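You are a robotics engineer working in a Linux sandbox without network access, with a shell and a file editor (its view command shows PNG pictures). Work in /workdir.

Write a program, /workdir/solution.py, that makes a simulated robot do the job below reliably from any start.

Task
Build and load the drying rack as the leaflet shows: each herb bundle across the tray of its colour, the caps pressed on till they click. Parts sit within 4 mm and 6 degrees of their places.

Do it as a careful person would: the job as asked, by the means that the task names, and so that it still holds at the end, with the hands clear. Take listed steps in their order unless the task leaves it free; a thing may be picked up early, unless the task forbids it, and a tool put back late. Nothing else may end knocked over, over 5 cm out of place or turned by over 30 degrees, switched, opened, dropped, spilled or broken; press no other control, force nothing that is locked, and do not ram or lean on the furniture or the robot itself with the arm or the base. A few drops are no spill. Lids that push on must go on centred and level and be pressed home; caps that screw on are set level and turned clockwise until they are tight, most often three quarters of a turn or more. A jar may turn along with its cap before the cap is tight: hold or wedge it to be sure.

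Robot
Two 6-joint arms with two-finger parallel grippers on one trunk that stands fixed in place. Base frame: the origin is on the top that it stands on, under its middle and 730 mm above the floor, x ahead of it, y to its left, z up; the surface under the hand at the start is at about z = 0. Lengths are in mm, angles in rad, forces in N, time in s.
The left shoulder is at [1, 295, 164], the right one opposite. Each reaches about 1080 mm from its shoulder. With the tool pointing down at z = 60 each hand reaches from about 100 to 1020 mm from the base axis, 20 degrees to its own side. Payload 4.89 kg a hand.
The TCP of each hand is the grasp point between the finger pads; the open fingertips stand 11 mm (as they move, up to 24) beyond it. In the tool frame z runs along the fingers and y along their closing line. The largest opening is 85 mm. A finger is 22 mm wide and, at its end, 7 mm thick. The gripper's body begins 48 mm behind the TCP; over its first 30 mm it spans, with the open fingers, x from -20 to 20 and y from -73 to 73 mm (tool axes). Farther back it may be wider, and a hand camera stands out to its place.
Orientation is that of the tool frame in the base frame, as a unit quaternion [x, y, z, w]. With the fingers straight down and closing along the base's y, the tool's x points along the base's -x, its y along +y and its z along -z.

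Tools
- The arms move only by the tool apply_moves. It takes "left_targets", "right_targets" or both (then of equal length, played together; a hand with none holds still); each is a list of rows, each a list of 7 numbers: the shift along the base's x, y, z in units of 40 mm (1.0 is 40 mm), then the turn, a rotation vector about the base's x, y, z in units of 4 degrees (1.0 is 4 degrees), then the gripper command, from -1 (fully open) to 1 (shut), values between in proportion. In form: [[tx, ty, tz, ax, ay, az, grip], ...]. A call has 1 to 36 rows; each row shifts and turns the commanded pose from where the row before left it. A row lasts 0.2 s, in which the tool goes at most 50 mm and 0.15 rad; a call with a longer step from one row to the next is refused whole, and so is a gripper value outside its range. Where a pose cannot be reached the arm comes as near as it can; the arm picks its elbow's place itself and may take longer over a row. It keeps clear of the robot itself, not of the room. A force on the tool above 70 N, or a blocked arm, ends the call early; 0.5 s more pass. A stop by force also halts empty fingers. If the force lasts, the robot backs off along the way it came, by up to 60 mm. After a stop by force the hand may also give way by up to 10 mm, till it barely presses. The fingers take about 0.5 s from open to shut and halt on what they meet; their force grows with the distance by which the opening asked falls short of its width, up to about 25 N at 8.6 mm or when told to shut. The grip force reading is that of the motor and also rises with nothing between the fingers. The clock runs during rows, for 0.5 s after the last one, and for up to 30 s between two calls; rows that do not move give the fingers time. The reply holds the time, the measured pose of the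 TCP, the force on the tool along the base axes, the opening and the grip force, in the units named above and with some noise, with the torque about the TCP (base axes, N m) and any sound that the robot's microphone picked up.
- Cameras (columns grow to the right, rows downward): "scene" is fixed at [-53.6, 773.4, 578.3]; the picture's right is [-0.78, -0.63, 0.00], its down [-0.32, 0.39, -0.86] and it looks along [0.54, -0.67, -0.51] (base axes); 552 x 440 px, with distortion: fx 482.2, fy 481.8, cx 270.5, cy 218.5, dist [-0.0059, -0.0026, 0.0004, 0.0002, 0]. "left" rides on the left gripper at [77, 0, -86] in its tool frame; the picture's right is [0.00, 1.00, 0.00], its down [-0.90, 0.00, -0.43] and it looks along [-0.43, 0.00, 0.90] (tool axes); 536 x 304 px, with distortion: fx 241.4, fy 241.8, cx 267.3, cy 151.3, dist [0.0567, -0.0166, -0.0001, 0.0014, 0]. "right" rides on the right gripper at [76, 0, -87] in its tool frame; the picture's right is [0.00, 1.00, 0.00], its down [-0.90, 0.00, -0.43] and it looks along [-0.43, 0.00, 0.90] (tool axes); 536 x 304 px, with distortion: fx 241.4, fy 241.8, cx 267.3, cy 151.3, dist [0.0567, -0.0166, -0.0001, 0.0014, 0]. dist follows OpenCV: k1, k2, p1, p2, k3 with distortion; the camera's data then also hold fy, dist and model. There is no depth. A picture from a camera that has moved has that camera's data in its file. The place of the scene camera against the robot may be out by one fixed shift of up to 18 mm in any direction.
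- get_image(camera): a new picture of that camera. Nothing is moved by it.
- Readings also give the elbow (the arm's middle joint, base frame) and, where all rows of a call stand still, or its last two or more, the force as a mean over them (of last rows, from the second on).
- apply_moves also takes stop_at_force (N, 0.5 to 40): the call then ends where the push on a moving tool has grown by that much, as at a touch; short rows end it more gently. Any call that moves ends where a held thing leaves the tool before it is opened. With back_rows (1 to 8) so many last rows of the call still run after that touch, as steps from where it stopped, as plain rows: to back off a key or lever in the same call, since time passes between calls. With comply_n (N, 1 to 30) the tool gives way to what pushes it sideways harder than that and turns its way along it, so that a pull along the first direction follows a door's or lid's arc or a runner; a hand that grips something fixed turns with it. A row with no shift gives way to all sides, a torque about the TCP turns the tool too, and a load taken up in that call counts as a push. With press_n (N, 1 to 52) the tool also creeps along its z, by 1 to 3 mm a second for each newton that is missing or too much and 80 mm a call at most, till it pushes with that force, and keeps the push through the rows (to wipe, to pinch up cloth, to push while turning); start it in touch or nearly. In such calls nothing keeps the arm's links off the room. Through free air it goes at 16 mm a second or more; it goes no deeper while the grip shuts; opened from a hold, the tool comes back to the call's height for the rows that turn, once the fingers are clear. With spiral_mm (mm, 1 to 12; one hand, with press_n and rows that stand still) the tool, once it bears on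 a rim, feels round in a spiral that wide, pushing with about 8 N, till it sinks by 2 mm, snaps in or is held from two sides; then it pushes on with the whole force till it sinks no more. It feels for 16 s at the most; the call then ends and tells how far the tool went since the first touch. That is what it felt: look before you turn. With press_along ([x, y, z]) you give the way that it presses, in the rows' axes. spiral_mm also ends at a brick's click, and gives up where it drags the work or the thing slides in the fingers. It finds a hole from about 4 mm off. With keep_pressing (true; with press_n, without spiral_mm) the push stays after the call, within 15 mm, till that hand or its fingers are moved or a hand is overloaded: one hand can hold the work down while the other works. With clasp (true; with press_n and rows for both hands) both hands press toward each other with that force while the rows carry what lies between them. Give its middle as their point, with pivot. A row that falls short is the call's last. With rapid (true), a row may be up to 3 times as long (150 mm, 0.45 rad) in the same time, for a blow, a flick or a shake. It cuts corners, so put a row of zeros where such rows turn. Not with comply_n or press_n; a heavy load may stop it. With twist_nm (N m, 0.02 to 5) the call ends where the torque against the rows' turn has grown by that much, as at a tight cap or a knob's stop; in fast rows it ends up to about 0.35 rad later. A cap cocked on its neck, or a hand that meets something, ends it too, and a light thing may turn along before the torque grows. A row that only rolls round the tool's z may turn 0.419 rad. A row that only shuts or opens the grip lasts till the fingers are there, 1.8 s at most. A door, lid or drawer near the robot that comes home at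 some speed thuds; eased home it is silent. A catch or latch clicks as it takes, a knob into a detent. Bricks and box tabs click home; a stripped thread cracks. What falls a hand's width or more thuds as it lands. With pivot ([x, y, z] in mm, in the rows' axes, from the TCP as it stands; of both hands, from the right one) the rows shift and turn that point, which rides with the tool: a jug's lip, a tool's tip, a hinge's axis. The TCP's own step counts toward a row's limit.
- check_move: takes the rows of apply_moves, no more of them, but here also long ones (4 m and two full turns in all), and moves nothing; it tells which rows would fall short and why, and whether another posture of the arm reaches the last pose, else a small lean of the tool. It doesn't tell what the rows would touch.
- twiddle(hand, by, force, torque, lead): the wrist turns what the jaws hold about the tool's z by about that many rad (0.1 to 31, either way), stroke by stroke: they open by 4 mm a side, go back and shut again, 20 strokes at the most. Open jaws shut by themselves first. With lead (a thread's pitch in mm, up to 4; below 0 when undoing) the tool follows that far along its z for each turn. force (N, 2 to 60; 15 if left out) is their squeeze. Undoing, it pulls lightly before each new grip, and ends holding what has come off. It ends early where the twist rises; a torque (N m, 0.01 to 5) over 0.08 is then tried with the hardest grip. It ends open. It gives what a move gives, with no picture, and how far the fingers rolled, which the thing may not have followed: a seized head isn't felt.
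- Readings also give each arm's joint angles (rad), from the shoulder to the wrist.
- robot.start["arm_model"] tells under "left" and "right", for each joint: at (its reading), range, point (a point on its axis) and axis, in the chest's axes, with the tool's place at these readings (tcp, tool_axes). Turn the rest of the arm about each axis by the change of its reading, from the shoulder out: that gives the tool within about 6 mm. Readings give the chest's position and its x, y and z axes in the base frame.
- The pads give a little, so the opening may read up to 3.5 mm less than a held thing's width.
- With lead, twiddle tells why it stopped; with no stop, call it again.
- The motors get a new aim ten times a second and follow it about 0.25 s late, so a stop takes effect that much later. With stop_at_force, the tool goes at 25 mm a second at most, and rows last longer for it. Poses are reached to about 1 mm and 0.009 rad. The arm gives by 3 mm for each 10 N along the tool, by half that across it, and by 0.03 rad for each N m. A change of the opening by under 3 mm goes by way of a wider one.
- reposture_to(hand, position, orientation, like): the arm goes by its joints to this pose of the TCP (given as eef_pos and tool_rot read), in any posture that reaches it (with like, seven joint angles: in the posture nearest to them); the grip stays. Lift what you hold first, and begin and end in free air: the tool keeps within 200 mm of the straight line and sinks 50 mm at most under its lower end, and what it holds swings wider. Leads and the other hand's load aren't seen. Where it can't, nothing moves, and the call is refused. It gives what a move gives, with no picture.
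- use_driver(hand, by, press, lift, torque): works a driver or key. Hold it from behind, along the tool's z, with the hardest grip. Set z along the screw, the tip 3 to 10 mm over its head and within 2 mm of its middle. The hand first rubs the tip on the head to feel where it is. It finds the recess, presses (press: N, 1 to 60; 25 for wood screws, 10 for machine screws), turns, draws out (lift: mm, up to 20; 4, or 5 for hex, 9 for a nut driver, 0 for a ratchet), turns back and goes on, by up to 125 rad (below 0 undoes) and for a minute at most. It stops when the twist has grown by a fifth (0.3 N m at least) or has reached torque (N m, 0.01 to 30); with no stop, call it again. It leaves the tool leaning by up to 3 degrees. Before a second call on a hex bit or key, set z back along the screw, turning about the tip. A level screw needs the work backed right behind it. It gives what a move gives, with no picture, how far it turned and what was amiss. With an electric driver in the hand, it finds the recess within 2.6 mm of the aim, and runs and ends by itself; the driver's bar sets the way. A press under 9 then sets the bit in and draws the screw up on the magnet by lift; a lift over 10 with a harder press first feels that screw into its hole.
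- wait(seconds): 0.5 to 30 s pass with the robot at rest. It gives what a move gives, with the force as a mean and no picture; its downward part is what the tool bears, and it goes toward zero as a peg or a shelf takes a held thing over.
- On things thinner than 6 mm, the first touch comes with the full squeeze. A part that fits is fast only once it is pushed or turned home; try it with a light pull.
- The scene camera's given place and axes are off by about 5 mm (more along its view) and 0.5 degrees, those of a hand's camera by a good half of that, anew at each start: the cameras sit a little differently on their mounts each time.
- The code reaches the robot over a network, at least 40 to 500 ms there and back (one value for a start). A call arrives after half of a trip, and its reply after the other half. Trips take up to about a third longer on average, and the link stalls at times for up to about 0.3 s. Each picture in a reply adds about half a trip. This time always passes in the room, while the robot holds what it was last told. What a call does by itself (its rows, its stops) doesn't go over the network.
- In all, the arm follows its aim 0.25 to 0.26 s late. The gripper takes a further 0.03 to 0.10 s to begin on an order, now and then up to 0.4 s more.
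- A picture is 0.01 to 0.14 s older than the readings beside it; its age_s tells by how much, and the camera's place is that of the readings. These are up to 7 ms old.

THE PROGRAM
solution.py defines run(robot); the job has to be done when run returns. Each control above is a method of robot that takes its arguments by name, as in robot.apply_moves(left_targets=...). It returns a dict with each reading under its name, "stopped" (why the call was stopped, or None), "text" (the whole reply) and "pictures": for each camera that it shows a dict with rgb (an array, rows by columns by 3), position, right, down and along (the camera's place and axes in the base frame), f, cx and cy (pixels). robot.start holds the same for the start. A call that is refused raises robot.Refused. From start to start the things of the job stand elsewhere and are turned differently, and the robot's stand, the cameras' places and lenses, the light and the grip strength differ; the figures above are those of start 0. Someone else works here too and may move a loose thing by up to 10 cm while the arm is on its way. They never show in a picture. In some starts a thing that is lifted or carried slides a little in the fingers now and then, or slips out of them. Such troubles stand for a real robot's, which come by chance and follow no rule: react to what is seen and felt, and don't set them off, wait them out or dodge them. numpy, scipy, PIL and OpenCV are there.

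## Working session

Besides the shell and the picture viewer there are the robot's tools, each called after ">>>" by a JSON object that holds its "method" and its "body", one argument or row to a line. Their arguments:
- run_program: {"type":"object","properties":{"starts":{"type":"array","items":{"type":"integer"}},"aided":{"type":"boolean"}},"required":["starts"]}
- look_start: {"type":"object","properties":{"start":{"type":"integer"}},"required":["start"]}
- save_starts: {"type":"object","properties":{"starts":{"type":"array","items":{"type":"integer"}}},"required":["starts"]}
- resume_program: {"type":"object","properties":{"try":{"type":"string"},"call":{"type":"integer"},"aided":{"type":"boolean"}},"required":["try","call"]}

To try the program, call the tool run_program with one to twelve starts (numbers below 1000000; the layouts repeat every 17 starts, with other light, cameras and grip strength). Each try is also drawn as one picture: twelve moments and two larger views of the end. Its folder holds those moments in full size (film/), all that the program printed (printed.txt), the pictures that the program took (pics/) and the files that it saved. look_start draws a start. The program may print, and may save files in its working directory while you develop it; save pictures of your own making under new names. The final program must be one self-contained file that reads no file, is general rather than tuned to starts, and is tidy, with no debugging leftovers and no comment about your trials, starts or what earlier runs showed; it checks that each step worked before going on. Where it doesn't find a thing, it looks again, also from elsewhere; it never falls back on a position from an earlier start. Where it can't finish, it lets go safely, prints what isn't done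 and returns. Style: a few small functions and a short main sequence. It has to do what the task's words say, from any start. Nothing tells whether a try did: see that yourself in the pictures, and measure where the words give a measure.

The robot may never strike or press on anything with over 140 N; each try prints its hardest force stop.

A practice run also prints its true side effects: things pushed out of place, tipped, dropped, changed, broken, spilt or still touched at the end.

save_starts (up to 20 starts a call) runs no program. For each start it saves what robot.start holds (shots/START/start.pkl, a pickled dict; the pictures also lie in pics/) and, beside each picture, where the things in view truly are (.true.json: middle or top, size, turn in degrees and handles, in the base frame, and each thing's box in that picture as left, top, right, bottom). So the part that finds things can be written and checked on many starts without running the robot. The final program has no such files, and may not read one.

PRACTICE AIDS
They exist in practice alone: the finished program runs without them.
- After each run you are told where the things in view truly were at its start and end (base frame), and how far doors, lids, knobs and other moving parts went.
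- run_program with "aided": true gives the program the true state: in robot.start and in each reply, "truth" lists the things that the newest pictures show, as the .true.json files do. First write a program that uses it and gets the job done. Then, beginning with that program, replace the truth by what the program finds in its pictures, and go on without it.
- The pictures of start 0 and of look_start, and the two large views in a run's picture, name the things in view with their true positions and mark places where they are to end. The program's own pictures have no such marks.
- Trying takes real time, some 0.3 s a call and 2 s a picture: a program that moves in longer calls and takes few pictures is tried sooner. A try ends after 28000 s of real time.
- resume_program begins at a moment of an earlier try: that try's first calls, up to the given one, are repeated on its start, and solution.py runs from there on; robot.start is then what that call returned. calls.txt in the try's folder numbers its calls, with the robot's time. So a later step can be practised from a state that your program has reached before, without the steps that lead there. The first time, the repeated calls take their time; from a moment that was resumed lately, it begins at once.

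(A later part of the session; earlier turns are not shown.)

```bash
cd /workdir/dev; cat p1_geom.py p2_parts.py p3_vision.py
```

```text
"""Builds and loads the herb drying rack with two arms, guided by the hand cameras.

Lengths are in mm, angles in degrees unless noted; a pose is a 4 x 4 matrix.
"""
import re
from contextlib import suppress
from copy import copy
from dataclasses import dataclass, field
from functools import cache
from itertools import chain, combinations, islice, product

import cv2
import numpy as np
from numpy.linalg import inv, norm
from scipy.optimize import least_squares
from scipy.spatial.distance import cdist
from scipy.spatial.transform import Rotation

RANDOM = np.random.default_rng(0)


class Failed(Exception):
    """A step did not work out."""


# ---------------------------------------------------------------- geometry

def frame(x=0, y=0, z=0, yaw=0, pitch=0, roll=0):
    """One pose, or a stack of poses if arrays are given."""
    values = np.stack(np.broadcast_arrays(x, y, z, yaw, pitch, roll), -1)
    return rigid(values[..., :3], Rotation.from_euler("ZYX", values[..., 3:], degrees=True))


def rigid(position, rotation):
    pose = np.zeros(np.shape(position)[:-1] + (4, 4))
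    pose[..., :3, :3], pose[..., :3, 3], pose[..., 3, 3] = rotation.as_matrix(), position, 1
    return pose


def apply(pose, points):
    return np.asarray(points) @ np.swapaxes(pose[..., :3, :3], -1, -2) + pose[..., None, :3, 3]


def raised(pose, height):
    return frame(z=height) @ pose


def heading(pose):
    return np.degrees(np.arctan2(pose[1, 0], pose[0, 0]))


def difference(start, end):
    """The shift and the rotation vector that lead from one pose to another."""
    turn = Rotation.from_matrix(end[:3, :3] @ start[:3, :3].T)
    return end[:3, 3] - start[:3, 3], turn.as_rotvec(degrees=True)


def apart(start, end):
    return tuple(norm(part) for part in difference(start, end))


def unit(vector):
    return vector / norm(vector, axis=-1, keepdims=True)


def lattice(xs, ys, zs, step):
    """Points that fill a box; each extent is a pair or a single value."""
    axes = [np.linspace(np.min(a), np.max(a), int(np.ceil(np.ptp(a) / step)) + 1) for a in (xs, ys, zs)]
    return np.stack(np.meshgrid(*axes), -1).reshape(-1, 3)


class Block:
    """A box, or a rod along z, with its edges and the normals of the two faces at each edge."""

    def __init__(self, xs, ys, zs, pose=np.eye(4), rod=False):
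        extent = np.array([xs, ys, zs], float)
        self.pose, half = pose @ frame(*extent.mean(1)), np.ptp(extent, axis=1) / 2
        self.half = half * ((.7, .7, 1) if rod else 1)
        self.points = apply(self.pose, lattice(*np.c_[-half, half], step=60))
        angles = np.radians(np.arange(0, 360, 22.5) if rod else np.arange(45, 360, 90))
        ring = np.c_[np.cos(angles), np.sin(angles), 0 * angles] * half * (1 if rod else np.sqrt(2))
        after, up = np.roll(ring, -1, 0), 0 * ring + (0, 0, 1)
        out, top = unit(ring + after), up * half
        ends = np.hstack([(ring + top, after + top), (ring - top, after - top), (after - top, after + top)])
        faces = np.hstack([(out, up), (out, -up), (out, np.roll(out, -1, 0))])
        self.edges = np.vstack([apply(self.pose, ends), faces @ self.pose[:3, :3].T]).swapaxes(0, 1)

    def moved(self, pose):
        block = copy(self)
        block.pose, block.points, block.edges = pose @ self.pose, apply(pose, self.points), moved_edges(self.edges, pose)
        return block


def moved_edges(edges, pose):
    return edges @ pose[:3, :3].T + np.outer((1, 1, 0, 0), pose[:3, 3])


def rod(x, y, radius, zs, pose=np.eye(4)):
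    return Block((x - radius, x + radius), (y - radius, y + radius), zs, pose, rod=True)


def mouth(hole):
    """The rim of a hole, as edges that count from every side."""
    rim = hole.edges[:len(hole.edges) // 3].copy()
    rim[:, 2] = -rim[:, 3]
    return rim


class Solids:
    """The blocks of several things, for distances and lines of sight."""

    def __init__(self, things):
        blocks = [(thing.pose @ block.pose, block.half) for thing in things for block in thing.kind.blocks]
        self.inverse = np.float32(inv([pose for pose, _ in blocks])[:, :3]).reshape(-1, 4)
        self.half = np.float32([half for _, half in blocks])[..., None]

    def local(self, points):
        """Points in the frame of each block: blocks by axes by points."""
        return (self.inverse[:, :3] @ np.float32(points).T + self.inverse[:, 3:]).reshape(len(self.half), 3, -1)

    def distance(self, points):
        out = abs(self.local(points)) - self.half
        return (norm(np.maximum(out, 0), axis=1) + np.minimum(out.max(1), 0)).min(0)

    def hide(self, eye, points):
        start = self.local([eye])
        way = self.local(points) - start + 1e-9
        near, far = (.3 - self.half - start) / way, (self.half - .3 - start) / way
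        enter, leave = np.minimum(near, far).max(1), np.maximum(near, far).min(1)
        return ((enter < leave) & (enter > 0) & (enter < 1)).any(0)


# ---------------------------------------------------------------- the parts

# Mean and spread of brightness, redness and blueness against the table top (see Picture.relative_tones).
PALETTE = {
    "table": ((-.05, 0, -.02), (.28, .028, .1)), "shade": ((-.9, .03, -.18), (.45, .045, .16)),
    "pale": ((.1, 0, .19), (.32, .025, .08)), "white": ((.2, .01, .45), (.4, .03, .11)),
    "brown": ((-.85, .2, 0), (.4, .055, .14)), "hole": ((-2.7, .4, 0), (.6, .35, .35)),
    "black": ((-1.4, .04, .34), (.38, .07, .15)),
    "green": ((-.4, -.95, -.4), (.45, .25, .35)), "yellow": ((0, -.25, -.6), (.45, .13, .4)),
    "red": ((-1.2, 1.1, .55), (.55, .4, .25)), "purple": ((-.9, .58, 1.1), (.5, .22, .28))}
COLOURS = list(PALETTE)
HERBS = {"green": "mint", "yellow": "chamomile", "red": "rose", "purple": "lavender"}
LEDGES = (41, 83, 125, 167)
WINDOWS = list(product((-1, 1), (59.5, 101.5, 143.5)))
DOWN = frame(pitch=180)
FINGERTIP = 23.5


@dataclass(eq=False)
class Kind:
    """A part's shape, standing on its origin, with how it looks and how it is held.

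    rough_holds only serve to move it aside; rests are the other ways that it can lie, and pinches the holds for those.
    turns are those about its z that leave it the same.
    """
    name: str
    blocks: list
    marks: list = field(default_factory=list)
    lines: list = field(default_factory=list)
    holds: list = field(default_factory=list)
    rough_holds: list = field(default_factory=list)
    pinches: list = field(default_factory=list)
    rests: list = ()
    turns: tuple = (0, 180)
    loose: bool = True
    tint: list = ()

    def __post_init__(self):
        corners = np.vstack([block.points for block in self.blocks])
        self.extent = np.c_[corners.min(0), corners.max(0)]
        self.middle, self.size = self.extent.mean(1), np.ptp(corners, axis=0).max()
        self.hull = lattice(*self.extent, step=max(20, self.size / 12))
        self.rests = [raised(turn, -apply(turn, corners)[:, 2].min()) for turn in (np.eye(4), *self.rests)]
        self.edges = np.vstack([block.edges for block in self.blocks] + self.lines)
        self.marks = np.vstack(self.marks or [np.empty((0, 5))])
        self.solids = Solids([Thing(self, np.eye(4))])

    @cache
    def marks_shown(self, eye):
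        """Which marks count from a viewpoint: the part may neither hide one nor lie behind one off it."""
        beyond = np.where(self.marks[:, 4:] < 0, 3, .96)
        return ~self.solids.hide(eye, eye + beyond * (self.marks[:, :3] - eye))


@dataclass(eq=False)
class Thing:
    """A thing in the room; its pose is None while that is unknown. With two doubts it may have fallen over."""
    kind: Kind
    pose: np.ndarray = None
    built: bool = False
    last_seen: np.ndarray = None
    doubts: int = 0

    @property
    def middle(self):
        return apply(self.pose, [self.kind.middle])[0]

    @property
    def upright(self):
        return self.pose[2, 2] > .99

    def holds(self, rough=False):
        return self.kind.holds + self.kind.rough_holds * rough + self.kind.pinches * (not self.upright)

    def distance(self, points):
        return self.kind.solids.distance(apply(inv(self.pose), points))

    def lose(self, doubts=0):
        self.doubts += doubts
        if self.pose is not None:
            self.last_seen, self.pose = self.middle, None


@dataclass(eq=False)
class Hold:
    """The tool's pose on a part, the part's width there and the opening to come with."""
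    pose: np.ndarray
    width: float
    opening: float
    cost: float


def marks(colour, weight, *points):
    """Points that show a colour, or that do not show it if the weight is negative."""
    points = np.vstack(points)
    return np.c_[points, np.tile((COLOURS.index(colour), weight / len(points)), (len(points), 1))]


def tint(*colours):
    return sorted({COLOURS.index(colour) for colour in colours})


def fence(xs, ys, z, step):
    points = lattice(xs, ys, z, step)
    return points[np.isin(points[:, 0], xs) | np.isin(points[:, 1], ys)]


def ring(x, y, zs, step):
    """Points round a rectangle of these half sizes, at several heights."""
    return np.vstack([fence((-x, x), (-y, y), z, step) for z in zs])


def circle(radius, z, step=30):
    return np.array([(radius * np.cos(a), radius * np.sin(a), z) for a in np.radians(range(0, 360, step))])


def holds(tips, width, opening, yaws=(0, 180), tilts=(0,), rolls=(0,), cost=0):
    """Holds with the fingertips no lower than a point, tilting about the closing line and rolling across it."""
    return [Hold(frame(z=11 * abs(np.sin(np.radians(tilt))) + abs(roll) * opening / 100) @ frame(*tips, yaw, -tilt, roll)
                 @ frame(z=FINGERTIP) @ DOWN, width, opening, cost + abs(tilt) / 5 + 2 * abs(roll))
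            for yaw, tilt, roll in product(yaws, tilts, rolls)]


def fingertip(opening):
    """How far the fingertips stand beyond the TCP."""
    return 24 - 13 * (opening / 85) ** 2


def pinches(places, width, opening, depth, angles):
    """Holds that close along the y of some poses, come at angles to their z and reach so deep beyond their origins."""
    return [Hold(place @ frame(pitch=angle) @ frame(z=fingertip(width) - depth, yaw=yaw) @ DOWN, width, opening, 40)
            for place, angle, yaw in product(places, angles, (0, 180))]


def tray_kind(colour):
    body = [Block((-76, 76), (-38, -30), (0, 24)), rod(0, 12, 8, (38, 58), frame(roll=90)),
            Block((-64, 64), (-30, 58), (0, 4)), Block((-64, 64), (52, 58), (0, 16)),
            Block((-64, -58), (-30, 58), (0, 16)), Block((58, 64), (-30, 58), (0, 16))]
    looks = [marks(colour, .55, lattice((-73, 73), -34, 23, 12)), marks(colour, .25, lattice((-4, 4), (-55, -43), 16, 6)),
             marks(colour, -.75, lattice((-56, 56), -25, 22, 16), [(x, -44, 2) for x in (-65, -45, -20, 20, 45, 65)],
                   [(x, -34, z) for x in (-88, -80, 80, 88) for z in (2, 22)], [(x, -50, 12) for x in (-14, 14)]),
             marks("white", .2, fence((-52, 52), (-22, 46), 4, 18)),
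             marks("white", -.25, fence((-69, 69), (-34, 63), 14, 20))]
    leans = (0, -15, 15, -30, 30, -42, 42)
    walls = (holds((0, 55, 6), 6, 22, tilts=leans) + holds((61, 6, 6), 6, 22, (90, -90), leans)
             + holds((-61, 6, 6), 6, 22, (90, -90), leans))
    return Kind(colour + " tray", body, looks, holds=holds((0, -50, .8), 16, 34, (90,), (12, 18)), rough_holds=walls,
                turns=(0,), tint=tint(colour))


def bundle_kind(colour):
    looks = [marks(colour, 1, lattice((-44, 44), (-9, 9), 13, 8)),
             marks(colour, -1, ring(53, 19, [9], 9), ring(60, 25, [9], 17))]
    return Kind(HERBS[colour] + " bundle", [Block((-50, 50), (-16, 16), (0, 18))], looks,
                holds=holds((0, 0, 3), 32, 46, tilts=(0, -15, 15, -28, 28)),
                rough_holds=holds((0, 0, 3), 32, 46, tilts=(-45, 45)) + holds((0, 0, 11.5), 32, 40, cost=65)
                + [hold for x in (-32, 32) for hold in holds((x, 0, 3), 32, 44, tilts=(0, -15, 15, -30, 30, -45, 45), cost=12)]
                + holds((0, 0, 0), 32, 44, tilts=(0, -15, 15, -30, 30), rolls=(-12, 12), cost=20),
                tint=tint(colour, "green", colour if colour == "green" else "yellow"))


FOOT = Kind("foot", [Block((-95, 95), (-58, 58), (0, 32))],
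            [marks("brown", .6, ring(91, 54, [32], 20), lattice((-45, 45), (-25, 25), 32, 30)),
             marks("hole", .4, *(lattice(x, (-40, 40), 32, 12) for x in (-73, -69, 69, 73))),
             marks("brown", -1, ring(99, 62, (0, 32), 22), ring(109, 72, [16], 30))],
            [mouth(Block((x - 5.4, x + 5.4), (-45.5, 45.5), (6, 32))) for x in (-71, 71)],
            [hold for x in (-85.7, 85.7) for hold in holds((x, 0, 27), 18.5, 21.5, (90, -90))], turns=(0,))
LADDER = Kind("ladder side",
              [Block((-5, 5), (-45, 45), zs) for zs in ((0, 26), (192, 207))]
              + [Block((-5, 5), ys, (0, 207)) for ys in ((-45, -29), (29, 45))]
              + [Block((-13, 13), (-45, 45), (z - 5, z)) for z in LEDGES]
              + [rod(0, y, radius, zs) for y in (-34, 34) for radius, zs in ((4, (207, 225)), (2.7, (225, 229)))],
              holds=holds((0, 0, 183), 10, 26, (90, -90)),
              pinches=holds((0, 0, 188), 10, 26, (90, -90), (0, -20, 20, -40, 40), cost=20)
              + pinches([frame(0, 37 * side, z, yaw) for side, z in WINDOWS for yaw in (0, 180)], 16, 32, 7, (70, 90, 110))
              + pinches([frame(0, 37 * side, z, 90 * side) for side, z in WINDOWS], 10, 26, 7, (70, 90, 110)),
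              rests=[frame(pitch=90), frame(roll=90)])
RAIL = Kind("top rail", [Block((-88, 88), (-10, 10), (0, 12))],
            [marks("brown", .6, ring(85, 6, [11], 12)), marks("brown", -.6, ring(92, 14, [6], 14), ring(99, 20, [6], 25)),
             marks("brown", .4, *(lattice(x, (-5, 5), 11, 10) for x in (-83, -79, 79, 83))),
             marks("brown", -.4, *(lattice(x, (-5, 5), 11, 10) for x in (-104, -98, 98, 104)))],
            [mouth(rod(x, 0, 4.5, (0, 12))) for x in (-71, 0, 71)],
            holds((0, 0, 2.5), 20, 34, tilts=(0, -15, 15, -30, 30)),
            [hold for x in (-40, 0, 40) for hold in holds((x, 0, 1.5), 20, 30, tilts=(0, -25, 25), rolls=(-10, 0, 10))],
            pinches([frame(x, 0, 6, roll=roll) for x in (-25, 0, 25) for roll in (-90, 90)], 12, 20, -2.5, (0,)),
            [frame(roll=90)])
CAP = Kind("cap", [rod(0, 0, 9, (0, 15)), rod(0, 0, 6.5, (15, 18))],
           [marks("black", 1, circle(5, 17), circle(5, 3)), marks("black", -1, circle(14, 9), circle(20, 9))],
           holds=holds((0, 0, 4), 18, 32, range(0, 360, 15), (0, -12, 12, -25, 25, -40, 40)),
           pinches=pinches(frame(z=13, yaw=range(0, 360, 30)), 18, 32, 2.5, (65, 80))
           + pinches(frame(z=8, yaw=range(0, 360, 30)), 18, 32, 0, (135,)),
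           rests=[frame(pitch=90), frame(pitch=180)], turns=tuple(range(0, 360, 30)))
SIGN = Kind("sign", [rod(0, 0, 4, (0, 14)), rod(0, 0, 8, (14, 28)), Block((-33, 33), (-4, 4), (28, 66))],
            holds=holds((0, 0, 44), 8, 24), pinches=pinches(frame(z=54, yaw=(90, -90)), 66, 80, 2, (75, 90)),
< truncated lines 327-426 >
...nge(image):
            profiles = np.mean([cv2.remap(image, lines, None, cv2.INTER_CUBIC) for lines in grid], 0)
            return norm(np.atleast_3d(profiles[:, 6:] - profiles[:, :-6]), axis=2)

        if not tint:
            return change(self.roots)
        mask = cv2.morphologyEx(self.shares[..., tint].sum(2), cv2.MORPH_CLOSE, np.ones((5, 5)))
        return change(self.roots) * change(cv2.GaussianBlur(mask, (0, 0), 1.5)) * 3

    def paint(self, canvas, points, value):
        ahead = points[(points - self.pose[:3, 3]) @ self.pose[:3, 2] > 8]
        if len(ahead) > 2:
            cv2.fillConvexPoly(canvas, cv2.convexHull(self.project(ahead).round().astype(np.int32)), float(value))

    def cover(self, things):
        """For each pixel, the top of the highest known thing that it shows."""
        canvas = np.full_like(self.robot, -np.inf)
        shapes = [apply(thing.pose, block.points) for thing in things if thing.kind is not CORNER for block in thing.kind.blocks]
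        for points in sorted(shapes, key=lambda points: points[:, 2].max()):
            self.paint(canvas, points, points[:, 2].max())
        return np.maximum(canvas, self.robot)


def calibrate(pictures):
    """How a camera really sits on its mount, from spots that several of its pictures share."""
    sift, matcher = cv2.SIFT_create(contrastThreshold=.012), cv2.BFMatcher()
    spots = []
    for picture in pictures:
        keys, codes = sift.detectAndCompute(cv2.cvtColor(picture.rgb, cv2.COLOR_RGB2GRAY), np.uint8(picture.robot < 0))
        pixels = np.array([key.pt for key in keys]) - .25
        spots.append((picture.given, picture.rays(pixels), codes, picture.shares[picture.index(pixels)][:, 0] > .5))
    pairs = [(a[0], b[0], a[1][best.queryIdx], b[1][best.trainIdx], a[3][best.queryIdx])
             for a, b in combinations(spots, 2) if apart(a[0], b[0])[0] > 50
             for best, second in matcher.knnMatch(a[2], b[2], 2) if best.distance < .75 * second.distance]
    pose_a, pose_b, ray_a, ray_b, on_table = map(np.array, zip(*pairs))

    def misses(values):
        """By how many pixels the two rays of each pair miss each other, and the table."""
        a, b = pose_a @ frame(*values), pose_b @ frame(*values)
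        u, v = np.einsum("nij,nj->ni", a[:, :3, :3], ray_a), np.einsum("nij,nj->ni", b[:, :3, :3], ray_b)
        base, normal = (b - a)[:, :3, 3], np.cross(u, v)
        sine = norm(normal, axis=1)
        reach = (np.cross(base, v) * normal).sum(1) / sine ** 2
        scale = pictures[0].focus[0] / np.clip(reach, 100, 600)
        return np.r_[(normal * base).sum(1) / sine * scale, (a[:, 2, 3] + reach * u[:, 2]) * sine * scale]

    values = np.zeros(6)
    for limit, scale in ((9, 1.5), (2.5, .5), (1.2, .3)):
        close = (abs(misses(values)) < limit).reshape(2, -1)
        used = np.r_[close[0], close.all(0) & on_table]
        values = least_squares(lambda v: np.r_[misses(v)[used], v / (12, 12, 12, 1, 1, 1)], values,
                               loss="cauchy", f_scale=scale).x
    return frame(*values)


class Evidence:
    """What some pictures show of the colours at points that other things do not hide."""

    def __init__(self, pictures, others):
        self.views = [(picture, picture.cover(others)) for picture in pictures]
        self.others = others

    def at(self, points, colours, shown=lambda picture: True):
        votes = seen = 0
        for picture, cover in self.views:
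            rows, columns = picture.index(picture.project(points))
            free = (cover[rows, columns] < points[..., 2] - 1) & shown(picture)
            votes, seen = votes + free * picture.shares[rows, columns, colours], seen + free
        return votes / np.maximum(seen, 1), seen > 0

    def score(self, kind, poses):
        """1 for a full match and 0 for none; and the share of the part that is in view."""
        def shown(picture):
            eyes = apply(inv(poses), [picture.pose[:3, 3]])[:, 0]
            cells, which = np.unique((eyes / 50).round() * 50, axis=0, return_inverse=True)
            return np.array([kind.marks_shown(tuple(eye)) for eye in cells])[which]

        if not len(kind.marks):
            return np.ones((2, len(poses)))
        votes, seen = self.at(apply(poses, kind.marks[:, :3]), kind.marks[:, 3].astype(int), shown)
        on, off = np.maximum(kind.marks[:, 4], 0), np.maximum(-kind.marks[:, 4], 0)
        return votes @ on / np.maximum(seen @ on, .7) - (votes @ off + .02) / (seen @ off + .04), seen @ on

    def shows_shift(self, thing):
        """Whether a part's colours fit clearly better some way beside its supposed place."""
        x, y, _ = lattice((-96, 96), (-96, 96), 0, 6).T
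        scores, near = self.score(thing.kind, thing.pose @ frame(x, y))[0], np.hypot(x, y) < 13
        return thing.kind is not CAP and scores[~near].max() > scores[near].max() + .15

    def climb(self, kind, poses, spreads, turn=.7):
        """The best matches near some poses, best first."""
        for spread in spreads:
            best = poses[np.argsort(-self.score(kind, poses)[0])[:25]]
            x, y, yaw = RANDOM.normal(0, spread, (3, 500))
            poses = np.vstack([best, best[RANDOM.integers(len(best), size=500)] @ frame(x, y, 0, turn * yaw)])
        return poses[np.argsort(-self.score(kind, poses)[0])[0]]

    def search(self, kind, xs, ys):
        """The best match for a part on the table within a region."""
        own = kind.marks[(kind.marks[:, 3] == kind.marks[0, 3]) & (kind.marks[:, 4] > 0)]
        points = lattice(xs, ys, own[:, 2].mean(), 4)
        seeds = points[self.at(points, int(own[0, 3]))[0] > .5]
        for other in self.others:
            seeds = seeds[other.distance(seeds) > 5]
        if not len(seeds):
            return frame(*points[0, :2])
        x, y, _ = RANDOM.choice(seeds, 6000).T
        u, v = RANDOM.choice(own, 6000).T[:2]
        poses = frame(x, y, 0, RANDOM.uniform(-180, 180, 6000)) @ frame(-u, -v)
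        turn = min(.7, 70 / np.ptp(kind.marks[:, :2]))
        best = self.climb(kind, poses, (12, 7, 4, 2), turn)
        return self.climb(kind, best @ frame(yaw=(0, 90, 180, 270)), (2, 1), turn)


def balance(bundle, evidence):
    """Centres a bundle, whose outline is ragged, on the patch of its colours: along it by the two ends."""
    x, y = np.meshgrid(np.arange(-57., 58), np.arange(-24., 25))
    for _ in range(6):
        points = apply(bundle.pose, np.dstack([x, y, 0 * x + 14]))
        votes, seen = zip(*(evidence.at(points, colour) for colour in bundle.kind.tint))
        share = np.where(seen[0], sum(votes), (abs(x) < 50) & (abs(y) < 16))
        mask = np.pad(np.uint8(cv2.GaussianBlur(share, (0, 0), 1.2) > .5), 9)
        mask = cv2.morphologyEx(mask, cv2.MORPH_CLOSE, np.ones((7, 9)))[9:-9, 9:-9]
        patch = cv2.moments(cv2.morphologyEx(mask, cv2.MORPH_OPEN, np.ones((7, 7))))
        filled = np.minimum(share[12:-12].mean(0) / .3, 1)
        if patch["m00"]:
            turn = np.degrees(np.arctan2(2 * patch["mu11"], patch["mu20"] - patch["mu02"])) / 2
            bundle.pose = bundle.pose @ frame((filled[-14:] - filled[:14]).sum() / 2, patch["m01"] / patch["m00"] - 24, 0, turn)


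def edge_points(thing, picture, solids):
    """Short pieces of a thing's outline that a picture should show: middles and directions."""
    start, end, one, other = thing.kind.edges.swapaxes(0, 1)
    eye = apply(inv(thing.pose), [picture.pose[:3, 3]]) - start
    outline = (eye * one).sum(1) * (eye * other).sum(1) < 0
    counts = np.ceil(norm(end - start, axis=1) / 12).astype(int) * outline
    steps = np.repeat((end - start) / np.maximum(counts, 1)[:, None], counts, 0)
    middles = np.repeat(start, counts, 0) + steps * (np.hstack([np.arange(n) for n in counts]) + .5)[:, None]
    shown = ~solids.hide(picture.pose[:3, 3], apply(thing.pose, middles))
    return middles[shown], steps[shown]


class Outline:
    """How sharply the colour changes across each piece of a thing's outline, within some pixels of it."""

    def __init__(self, thing, pictures, solids, reach):
        self.offsets, self.pieces, changes, lengths = np.arange(-reach - .25, reach + .3, .25), [], [], []
        across = np.arange(-reach - 1, reach + 1.1, .25)[:, None]
        for picture in pictures:
            middles, steps = edge_points(thing, picture, solids)
            along = picture.project(apply(thing.pose, middles + steps * np.linspace(-.4, .4, 7)[:, None, None]))
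            normals = unit((along[-1] - along[0]) @ [[0, 1], [-1, 0]] + 1e-9)
            grid = np.float32(along[:, :, None] + normals[:, None] * across)
            free = (picture.robot[picture.index(grid)] < 0).all(0)
            free = free[:, 6:] & free[:, :-6]
            used = free.mean(1) > (.5 if reach > 4 else .99)
            if used.any():
                changes.append(picture.change_across(grid[:, used], thing.kind.tint) * free[used])
                lengths.append(norm(steps[used], axis=1))
                self.pieces.append((picture, middles[used], normals[used], along[3, used]))
        change = np.vstack(changes or [self.offsets[None][:0]])
        self.peaks = change * ((change > np.roll(change, 1, 1)) & (change >= np.roll(change, -1, 1)))
        self.peaks[:, [0, -1]] = 0
        self.weights = np.sqrt(np.hstack([[], *lengths]) / 12)

    def shifts(self, pose):
        """By how many pixels each piece would be shifted at another pose."""
        return np.hstack([[], *(((picture.project(apply(pose, middles)) - pixels) * normals).sum(1)
                                for picture, middles, normals, pixels in self.pieces)])

    def support(self, shifts):
        """For each row of shifts, the share of the outline that would then lie on an edge."""
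        nearness = np.exp(-.5 * np.subtract.outer(self.offsets, self.offsets) ** 2)
        strength = np.minimum(np.tanh(self.peaks / 3) @ nearness, 1)
        columns = np.clip((shifts - self.offsets[0]) * 4 + .5, 0, len(self.offsets) - 1).astype(int)
        return strength[np.arange(len(strength)), columns] @ self.weights / max(self.weights.sum(), 8)

    def nearest(self):
        """The shift of the likeliest edge at each piece, and how far it can be trusted."""
        strength = self.peaks * np.exp(-(self.offsets / self.offsets[-2]) ** 2)
        return self.offsets[strength.argmax(1)], np.minimum(strength.max(1) / 2, 1) * self.weights


def fit(thing, pictures, others, freedom=(4, 4, 0, 4, 0, 0), pivot=None, reach=12):
    """Moves a thing's outline onto its edges in the pictures; returns the share of edges that agree.

    freedom: how far it may plausibly shift and turn, in the order of frame(), about a pivot or else its middle.
    """
    start, values = thing.pose, np.zeros(6)
    pivot = frame(*thing.middle) if pivot is None else pivot

    def posed(values):
        return pivot @ frame(*values * freedom) @ inv(pivot) @ start

    for reach in (reach, 3, 2, 1.5):
        outline, base = Outline(thing, pictures, Solids([thing, *others]), reach), values
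        slopes = np.array([outline.shifts(posed(base + step)) / .01 for step in np.eye(6) * .01])
        if reach > 4:
            tries = RANDOM.normal(size=(3000, 6)) * RANDOM.uniform(0, 2.5, (3000, 1))
            for spread in (.5, .25, .12, .06):
                tries = tries[np.argsort(.015 * np.log1p((tries ** 2).sum(1)) - outline.support(tries @ slopes))[:60]]
                values, tries = tries[0], np.vstack([tries, np.repeat(tries, 12, 0) + RANDOM.normal(0, spread, (720, 6))])
        else:
            places, weights = outline.nearest()
            for _ in range(4):
                miss = (values - base) @ slopes - places
                weighted = slopes * weights ** 2 / (1 + (3 * miss / reach) ** 2)
                values = values - np.linalg.solve(weighted @ slopes.T + .5 * np.eye(6), weighted @ miss + .5 * values)
        thing.pose = posed(values)
    return outline.support(outline.shifts(thing.pose))


def surface_points(pictures):
    """Points on what the first picture shows, at the distances where pictures taken beside it agree with it best."""
    def blurred(image, size):
        return cv2.GaussianBlur(image, (0, 0), size)

    def power(image):
        return blurred(cv2.transform(image * image, np.ones((1, 3))), 1.6)

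    first, (height, width) = pictures[0], pictures[0].robot.shape
    cells = np.dstack(np.meshgrid(np.arange(3.5, width, 8), np.arange(3.5, height, 8)))
    rays = first.rays(cells.reshape(-1, 2)).reshape(*cells.shape[:2], 3)
    details = [(blurred(each.roots, .6) - blurred(each.roots, 2)) * (each.robot[..., None] < 0) for each in pictures]
    best, reach = np.zeros((2, height, width), np.float32)
    for distance in 1 / np.linspace(1 / 720, 1 / 150, 200):
        places = [np.float32(each.project(apply(first.pose, rays * distance))) for each in pictures]
        views = [cv2.remap(detail, cv2.resize(pixels, (width, height)), None, cv2.INTER_LINEAR)
                 for detail, pixels in zip(details, places)]
        match = power(sum(views)) / len(views) / (sum(map(power, views)) + .03)
        reach[match > best] = distance
        best = np.maximum(best, match)
    points = apply(first.pose, cv2.resize(rays, (width, height)) * reach[..., None])
    return points[cv2.erode(np.uint8((best > .7) & (points[..., 2] > 5)), np.ones((3, 3))) > 0]


def lay_into(kind, points, rest, freedom):
    """Poses near a rest that put a part's surface on many of some points, each with the share of those."""
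    middle = apply(rest, [kind.middle])[0]

    def posed(values):
        return frame(*values.T) @ frame(*-middle) @ rest

    def score(values, slack):
        misses = kind.solids.distance(np.vstack(apply(inv(posed(values)), points)))
        return np.exp(-(misses / slack) ** 2).reshape(len(values), -1).mean(1)

    values = RANDOM.normal(size=(1500, 6)) * (0, 0, 0, 180, 25, 25) * (freedom > 0)
    values[:, :3] = RANDOM.choice(points, 1500) - apply(posed(values), RANDOM.choice(kind.hull, (1500, 1)))[:, 0]
    if not freedom[2]:
        values[:, 2] = middle[2]
    values = values[np.argsort(-score(values, kind.size / 15 + 3))[:12]]
    for spread in np.geomspace(kind.size / 12, .7, 14):
        tries = np.vstack([[values], values + RANDOM.normal(0, spread / 3, (24, 12, 6)) * freedom])
        scores = score(np.vstack(tries), spread + 2.5).reshape(25, 12)
        values = tries[scores.argmax(0), np.arange(12)]
    return zip(posed(values), scores.max(0))


def hollowness(pose, pictures):
    """How much darker than its rim the middle of a cap's underside looks, if the cap has that pose."""
    def brightness(picture, radius):
        return picture.roots[picture.index(picture.project(apply(pose, circle(radius, 0))))].mean()

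    facing = [picture for picture in pictures if unit(apply(inv(pose), [picture.pose[:3, 3]]))[0, 2] < -.35]
    return np.mean([1 - brightness(picture, 2) / brightness(picture, 6.5) for picture in facing] or .25)
```

```bash
cd /workdir/dev; tail -n 42 p2_parts.py; sed -n 1,65p p3_vision.py; cat p4_body.py p5_move.py
```

```text
CAP = Kind("cap", [rod(0, 0, 9, (0, 15)), rod(0, 0, 6.5, (15, 18))],
           [marks("black", 1, circle(5, 17), circle(5, 3)), marks("black", -1, circle(14, 9), circle(20, 9))],
           holds=holds((0, 0, 4), 18, 32, range(0, 360, 15), (0, -12, 12, -25, 25, -40, 40)),
           pinches=pinches(frame(z=13, yaw=range(0, 360, 30)), 18, 32, 2.5, (65, 80))
           + pinches(frame(z=8, yaw=range(0, 360, 30)), 18, 32, 0, (135,)),
           rests=[frame(pitch=90), frame(pitch=180)], turns=tuple(range(0, 360, 30)))
SIGN = Kind("sign", [rod(0, 0, 4, (0, 14)), rod(0, 0, 8, (14, 28)), Block((-33, 33), (-4, 4), (28, 66))],
            holds=holds((0, 0, 44), 8, 24), pinches=pinches(frame(z=54, yaw=(90, -90)), 66, 80, 2, (75, 90)),
            rests=[frame(roll=90)], turns=(0,))
HOLDER = Kind("holder", [Block((-58, 58), (-55, 55), (0, 32)), Block((-20, 20), (55, 118), (0, 32))],
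              [marks("brown", .7, ring(54, 51, (6, 30), 14), lattice((-40, 40), 0, 32, 10)),
               marks("brown", .3, fence((-16, 16), (62, 114), 30, 11)),
               marks("brown", -1, ring(64, 61, (0, 32), 16), fence((-26, 26), (64, 124), 16, 12))],
              turns=(0,), loose=False)
SLOPE = frame(pitch=-60)
LEAFLET = Kind("leaflet", [Block((0, 314), (-210, 210), (-4, 4), SLOPE), Block((3, 193), (-210, 210), (0, 4))]
               + [Block((z / 1.7, 193), (-210, 210), (0, z)) for z in (50, 100, 150, 200)],
               [marks("white", 1, apply(SLOPE, fence((5, 105), (-205, 205), 0, 15))),
                marks("white", -1, lattice(-6, (-210, 210), 0, 20), *(lattice((0, 30), y, 0, 3) for y in (-216, 216)))],
               turns=(0,), loose=False)
CORNER = Kind("corner of the room",
              [Block((0, 100), (-100, 1400), (0, 900)), Block((-900, 0), (-100, 0), (0, 900)),
               Block((-30, 0), (490, 1400), (170, 900)), Block((-900, -530), (0, 50), (200, 270))],
              [marks("pale", 1, lattice(6, (10, 300), 0, 20), lattice((-400, -10), -6, 0, 25)),
               marks("pale", -1, lattice(-6, (10, 300), 0, 20), lattice((-400, -10), 6, 0, 25))], turns=(0,), loose=False)
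CAMERA_POLE = Kind("pole", [Block((-18, 18), (-18, 18), (0, 1200)), Block((-42, 42), (-42, 42), (0, 110)),
                            Block((-120, 70), (-32, 32), (100, 170))], loose=False)
TRAYS = {colour: tray_kind(colour) for colour in HERBS}
BUNDLES = {colour: bundle_kind(colour) for colour in HERBS}

# Where the parts stand in the holder, and where they belong on the foot.
STORED = [(LADDER, frame(0, -32, 6, 90)), (LADDER, frame(0, 32, 6, 90)), (SIGN, frame(0, 98, 21))]
SEATS = {LADDER: [frame(x, 0, 6) for x in (-71, 71)], RAIL: [frame(0, y, 213) for y in (34, -34)],
         CAP: [frame(x, y, 225) for y in (34, -34) for x in (-71, 71)], SIGN: [frame(0, 34, 211)]}
DEPTHS = {LADDER: 26, RAIL: 22, CAP: 10, SIGN: 14}
TOPS = {LADDER: 207, RAIL: 12, CAP: 18, SIGN: 66}
TRAY_SEATS = {colour: frame(0, -17, 5 + ledge) for colour, ledge in zip(HERBS, LEDGES)}
BUNDLE_SEAT, BUNDLE_PLAY = frame(0, 11, 4), 8
PUSHING_HOLDS = holds((0, -51, 2), 16, 34, (90,), (26, 32, 38))
HOLDER.solids = Solids([Thing(kind, place) for kind, place in STORED] + [Thing(HOLDER, np.eye(4))])


# ---------------------------------------------------------------- seeing

BALL = unit(np.array([corner for corner in product((-1., 0, 1), repeat=3) if any(corner)]))


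class Picture:
    """A picture of a hand camera, with each pixel's share in the colours of the palette."""

    def __init__(self, data, arm, robot_balls):
        self.arm, self.rgb, self.tool, self.roots = arm, data["rgb"], arm.pose, np.sqrt(np.float32(data["rgb"]))
        self.given = rigid(data["position"], Rotation.from_matrix(np.c_[data["right"], data["down"], data["along"]]))
        self.focus = np.array([data["f"], data.get("fy", data["f"])])
        self.centre, self.dist = np.array([data["cx"], data["cy"]]), np.array(data.get("dist", [0] * 5), float)
        self.robot = np.full(self.rgb.shape[:2], -np.inf, np.float32)
        for ball in robot_balls[norm(robot_balls[:, :3] - self.given[:3, 3], axis=1) > 45]:
            self.paint(self.robot, ball[:3] + BALL * ball[3] * 1.1, np.inf)
        self.robot[:, [0, -1]] = self.robot[[0, -1]] = np.inf
        tones = np.clip(self.relative_tones(), np.float32((-3.5, -1.4, -1.1)), np.float32((.5, 1.6, 1.4)))
        likeness = np.dstack([np.exp(-.5 * (((tones - mean) / spread) ** 2).sum(2)) / np.prod(spread) ** .5
                              for mean, spread in np.float32(list(PALETTE.values()))])
        self.shares = likeness / (likeness.sum(2, keepdims=True) + 1e-4)
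        for colour, included in (("brown", "hole"), ("pale", "white")):
            self.shares[..., COLOURS.index(colour)] += self.shares[..., COLOURS.index(included)]

    @property
    def pose(self):
        return self.given @ self.arm.mount

    def relative_tones(self):
        """Brightness, redness and blueness against the table nearby, whose light varies across the picture."""
        red, green, blue = cv2.split(np.log(self.rgb.astype(np.float32) + 4))
        tones = np.dstack([green, red - green + .5 * (blue - green), blue - green])
        small, free = cv2.blur(tones, (4, 4))[2::4, 2::4], self.robot[2::4, 2::4] < 0
        wood = free & (abs(small[..., 1] + .04) < .1) & (small[..., 2] < -.35)
        table = usual = np.median(small[wood] if wood.any() else small[free], 0)
        for blur in (40, 20, 12, 9, 8, 8):
            weight = np.dstack([np.exp(-.5 * (((small - table) / np.float32((.22, .05, .11))) ** 2).sum(2)) * free] * 3)
            table = ((cv2.GaussianBlur(weight * small, (0, 0), blur) + .02 * table)
                     / (cv2.GaussianBlur(weight, (0, 0), blur) + .02))
            table = usual + np.clip(table - usual, np.float32((-.7, -.05, -.35)), np.float32((.4, .05, .12)))
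        tones -= cv2.resize(table, tones.shape[1::-1])
        tones[..., 1] -= .5 * np.minimum(tones[..., 2] + .5, 0)
        return tones

    def project(self, points):
        """Pixels of points; those behind the camera land far outside the picture."""
        x, y, z = np.moveaxis((points - self.pose[:3, 3]) @ self.pose[:3, :3], -1, 0)
        x, y = x / np.maximum(z, 1), y / np.maximum(z, 1)
        k1, k2, p1, p2, k3 = self.dist
        r = np.minimum(x * x + y * y, 2)
        scale = 1 + r * (k1 + r * (k2 + r * k3)) + 2 * np.clip(p1 * y + p2 * x, -.01, .01)
        return np.stack([x * scale + p2 * r, y * scale + p1 * r], -1) * self.focus + self.centre

    def rays(self, pixels):
        """Directions of pixels in the camera's own frame."""
        plain = np.float64((pixels - self.centre) / self.focus)
        flat = cv2.undistortPoints(plain[:, None], np.eye(3), self.dist)[:, 0]
        return unit(np.c_[flat, np.ones(len(flat))])

    def index(self, pixels):
        height, width = self.robot.shape
        return np.clip(pixels[..., 1] + .5, 0, height - 1).astype(int), np.clip(pixels[..., 0] + .5, 0, width - 1).astype(int)

    def change_across(self, grid, tint):
        """How fast the colour changes along bunches of lines; given a tint, only where that begins or ends."""
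# ---------------------------------------------------------------- the robot's body

SHOULDER = np.array([60., 420, 164])
JOINT_RANGES = np.array([(-2.9, 2.9), (-1.6, 1.9), (.15, 2.8), (-1.1, 4.7), (.3, 2.85), (-2.98, 2.98)])
# The arm is covered by so many balls of such a radius on each stretch between two of its stations.
BALL_COUNTS, BALL_RADII = (3, 3, 10, 3, 9, 3, 3, 3), (76, 66, 62, 64, 50, 50, 50, 48)
BALL_PLACES = np.vstack([np.linspace(a, b, count) for a, b, count in zip(np.eye(9), np.eye(9)[1:], BALL_COUNTS)])


def cross(a, b):
    return np.array([a[1] * b[2] - a[2] * b[1], a[2] * b[0] - a[0] * b[2], a[0] * b[1] - a[1] * b[0]])


@cache
def hand_balls(opening):
    tip, y = fingertip(opening), opening / 2
    finger = [(x, y + 7, tip - back, 7.5) for x in (-5, 5) for back in (7, 17, 27, 36)]
    finger += [(0, y + 17, tip - 46, 16), (0, 40 + y / 3, -48, 20), (0, 50, -70, 23), (0, 18, -70, 24)]
    rest = [(0, 0, -105, 42), (0, 0, -145, 44), (77, 0, -90, 28), (48, 0, -105, 24), (-42, 0, -95, 24)]
    return np.vstack([finger, np.multiply(finger, (1, -1, 1, 1)), rest])


def posture(sign, tool, opening):
    """How far (rad) an arm stays within its joints' ranges, and the balls that cover it from its base out."""
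    mirror = np.array([1, sign, 1])
    x, z = tool[:3, 0] * mirror, tool[:3, 2] * mirror
    wrist = tool[:3, 3] * mirror - 242.1 * z
    way = wrist - SHOULDER
    pan = -np.arctan2(way[1], way[0]) - np.arcsin(min(134 / norm(way[:2]), 1))
    out, side = np.array([np.cos(pan), -np.sin(pan), 0]), np.array([np.sin(pan), np.cos(pan), 0])
    link = unit(cross(z, side))
    far, high = (way - 100 * link) @ out, (way - 100 * link)[2]
    bend = np.arccos(np.clip((far ** 2 + high ** 2 - 425 ** 2 - 392 ** 2) / (2 * 425 * 392), -1, 1))
    lift = np.arctan2(far, high) - np.arctan2(392 * np.sin(bend), 425 + 392 * np.cos(bend))
    angles = np.array([pan, lift, bend, lift + bend - np.arctan2(-link[2], link @ out),
                       np.arccos(-z @ side), np.arctan2(x @ cross(z, link), -x @ link)])
    slack = min(*(angles - JOINT_RANGES[:, 0]), *(JOINT_RANGES[:, 1] - angles), norm(way[:2]) / 140 - 1)
    elbow = SHOULDER + 425 * (np.sin(lift) * out + (0, 0, np.cos(lift)))
    stations = [SHOULDER - (0, 0, 164), SHOULDER, SHOULDER - 138 * side, elbow - 138 * side, elbow - 8 * side,
                wrist - 100 * link + 130 * side, wrist - 110 * link, wrist + 12 * link, wrist + 70 * z]
    hand = hand_balls(round(opening))
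    centres = np.vstack([BALL_PLACES @ stations * mirror, apply(tool, hand[:, :3])])
    return slack, np.column_stack([centres, np.hstack([np.repeat(BALL_RADII, BALL_COUNTS), hand[:, 3]])])


def gap(balls, others):
    return (cdist(balls[:, :3], others[:, :3]) - balls[:, 3:] - others[:, 3]).min()


# ---------------------------------------------------------------- moving

HOVER = 70


def between(start, end, share):
    shift, turn = difference(start, end)
    return rigid(start[:3, 3] + share * shift,
                 Rotation.from_rotvec(share * turn, degrees=True) * Rotation.from_matrix(start[:3, :3]))


def line(start, end, step=40, swing=7):
    """Poses along a straight way, without its start."""
    count = int(np.ceil(max(*np.divide(apart(start, end), (step, swing)), 1)))
    return list(between(start, end, np.arange(1, count + 1)[:, None] / count))


def arc(sign, start, end, long_way):
    """Poses along a swing round an arm's base; a load that is level at both ends stays level."""
    *_, z, w = Rotation.from_matrix(end[:3, :3] @ start[:3, :3].T).as_quat(canonical=True)
    twist = np.degrees(2 * np.arctan2(z, w))
    twist -= long_way * np.copysign(360, twist)
    base = frame(*SHOULDER[:2] * (1, sign))
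    a, b = inv(base) @ start, inv(base) @ end
    first, last = (np.degrees(np.arctan2(pose[1, 3], pose[0, 3])) for pose in (a, b))
    shift, lean = difference(frame(yaw=-first) @ a, frame(yaw=-last) @ b)[0], difference(a, frame(yaw=-twist) @ b)[1]
    length = norm(shift) + np.radians(abs(last - first)) * max(norm(a[:2, 3]), norm(b[:2, 3]))
    shares = np.linspace(0, 1, int(max(length / 40, (abs(twist) + norm(lean)) / 7)) + 2)[1:]
    places = apply(frame(yaw=shares * (last - first)), [a[:3, 3]])[:, 0] + (
        apply(frame(yaw=first + shares * (last - first)), [shift])[:, 0] * shares[:, None])
    turns = (Rotation.from_euler("z", shares[:, None] * twist, degrees=True)
             * Rotation.from_rotvec(shares[:, None] * lean, degrees=True) * Rotation.from_matrix(a[:3, :3]))
    return list(base @ rigid(places, turns))


def home(sign):
    return frame(400, 440 * sign, 380) @ DOWN


def viewpoint(target, distance, yaw, slant, step=(0, 0)):
    """The tool's pose from which its camera looks at a point, or a step beside it, slanting from the vertical."""
    return frame(*target, yaw, -slant) @ frame(*step, distance) @ DOWN @ inv(frame(77, 0, -86, pitch=-25.5))


def approach(tool):
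    """The empty hand's last poses on its way to a hold: it comes from above and then along its fingers."""
    return [raised(tool @ frame(z=-45), HOVER - 45), tool @ frame(z=-32), tool]


class Arm:
    """One arm with its hand, its camera and what it holds; aim is the commanded pose, pose the measured one."""

    def __init__(self, robot, side):
        self.robot, self.side, self.sign = robot, side, 1 if side == "left" else -1
        self.mount, self.opening, self.sounds = np.eye(4), 85, []
        self.load = self.hold = self.grasp = self.origin = None
        self.read(robot.start)
        self.aim = self.pose

    def read(self, reply):
        self.pose = rigid(reply[self.side + "_eef_pos"], Rotation.from_quat(reply[self.side + "_tool_rot"]))
        self.width, self.force = reply[self.side + "_gripper_width"], np.array(reply[self.side + "_ft_force"])
        self.sounds += re.findall(r"\b(snap|click|pop)\b", "".join(re.findall("heard:.*", reply["text"])))
        if self.load:
            self.load.pose = self.pose @ self.grasp
        return reply

    def balls(self):
        return posture(self.sign, self.pose, self.width)[1]

    def rows(self, poses):
        return {self.side + "_targets": [[*map(float, shift / 40), *map(float, turn / 4), float(1 - self.opening / 42.5)]
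                                         for shift, turn in map(difference, [self.aim, *poses], poses)]}

    def follow(self, poses, **options):
        """Runs through poses, until the robot stops; the aim is then drawn towards what was measured."""
        for first in range(0, len(poses), 36):
            way = poses[first:first + 36]
            reply = self.read(self.robot.apply_moves(**self.rows(way), **options))
            if reply["stopped"]:
                passed = [pose for a, b in zip([self.aim, *way], way) for pose in line(a, b, .25)]
                way = [min(passed, key=lambda pose: norm((pose - self.pose)[:3] * (100, 100, 100, 1)))]
            shift, turn = apart(way[-1], self.pose)
            self.aim = between(way[-1], self.pose, 1 if shift > 4 or turn > 1 else .3)
            if self.load and self.width < self.hold.width / 2:
                fallen, self.load = self.load, None
                fallen.lose(doubts=2)
                raise Failed(f"the {fallen.kind.name} slipped out of the fingers")
            if reply["stopped"]:
                break
        return reply

    def move(self, poses):
        """Goes along a free way and eases to rest."""
        reply = self.follow(poses[:-1] + line([self.aim, *poses][-2], poses[-1], 12) + poses[-1:])
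        if reply["stopped"] or apart(self.pose, poses[-1])[0] > 15:
            raise Failed(f"the {self.side} arm did not get through: {reply['stopped']}")

    def settle(self, pose):
        for _ in range(4):
            self.move(line(self.aim, pose))
            if np.less(apart(self.pose, pose), (.8, .35)).all():
                return

    def lift(self, height):
        self.move(line(self.aim, raised(self.aim, height), 20))

    def touch(self, pose, force):
        """Goes gently towards a pose; tells whether something was met on the way."""
        return bool(self.follow(line(self.aim, pose, 4), stop_at_force=force)["stopped"])

    def grip(self, opening):
        if opening != self.opening:
            self.opening = opening
            self.follow([self.aim])


class Space:
    """Where an arm, with a given opening and load, stays clear of everything."""

    def __init__(self, arm, opening, things, other=None, load=None, grasp=None):
        self.sign, self.opening, self.solids = arm.sign, opening, Solids(things)
        self.other = other.balls() if other else posture(-arm.sign, home(-arm.sign), 85)[1]
        self.cargo = apply(grasp, load.kind.hull) if load else None

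    def room(self, tool):
        slack, balls = posture(self.sign, tool, self.opening)
        if slack < 0 or gap(balls[28:], balls[:16]) < 25:
            return -np.inf
        moving = balls[3:]
        to_things = self.solids.distance(moving[:, :3]) - moving[:, 3] - np.where(moving[:, 3] > 45, 10, 0)
        rooms = [3 + 150 * slack, to_things.min(), (moving[:, 2] - moving[:, 3]).min() + 4, gap(moving, self.other) - 25]
        if self.cargo is not None:
            cargo = apply(tool, self.cargo)
            rooms += [self.solids.distance(cargo).min(), cargo[:, 2].min() + 4,
                      gap(np.c_[cargo, 0 * cargo[:, 0]], np.vstack([balls[2:25], self.other[2:]])) - 20]
        return min(rooms)

    def room_along(self, stops):
        return min(self.room(pose) for a, b in zip(stops, stops[1:]) for pose in [a, *line(a, b, 25)])

    def routes(self, start, end, attempts):
        """Free ways up, across and down: plain ones first, then by random stops. Only their ends may be snug."""
        snug = [min(3, self.room(pose) - 1) for pose in (start, end)]

        def free(pose):
            ways = [np.hypot(*(pose - other)[:2, 3]) + apart(pose, other)[1] for other in (start, end)]
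            return self.room(pose) >= min(18 if attempt < 300 else 10, *(snug + np.divide(ways, 15)))

        for attempt in range(attempts * (snug[1] > -5)):
            level = max(start[2, 3], end[2, 3]) + 40 * (attempt // 2)
            rises = (level - start[2, 3], level - end[2, 3]) if attempt < 14 else RANDOM.choice((0, 0, 30, 60, 90, 200), 2)
            stops = [raised(start, rises[0]), raised(end, rises[1])]
            if attempt >= 30 and attempt % 3:
                x, y, z, yaw = RANDOM.uniform((250, -150, 100, -180), (520, 450, 480, 180))
                stops.insert(1, frame(x, self.sign * y, z, yaw) @ frame(*-start[:3, 3]) @ start)
            across = [pose for a, b in zip(stops, stops[1:])
                      for pose in arc(self.sign, a, b, attempt % 2 if attempt < 30 else RANDOM.integers(2))]
            route = line(start, stops[0]) + across + line(stops[-1], end)
            if all(map(free, stops + route[::5] + route)):
                yield route
```

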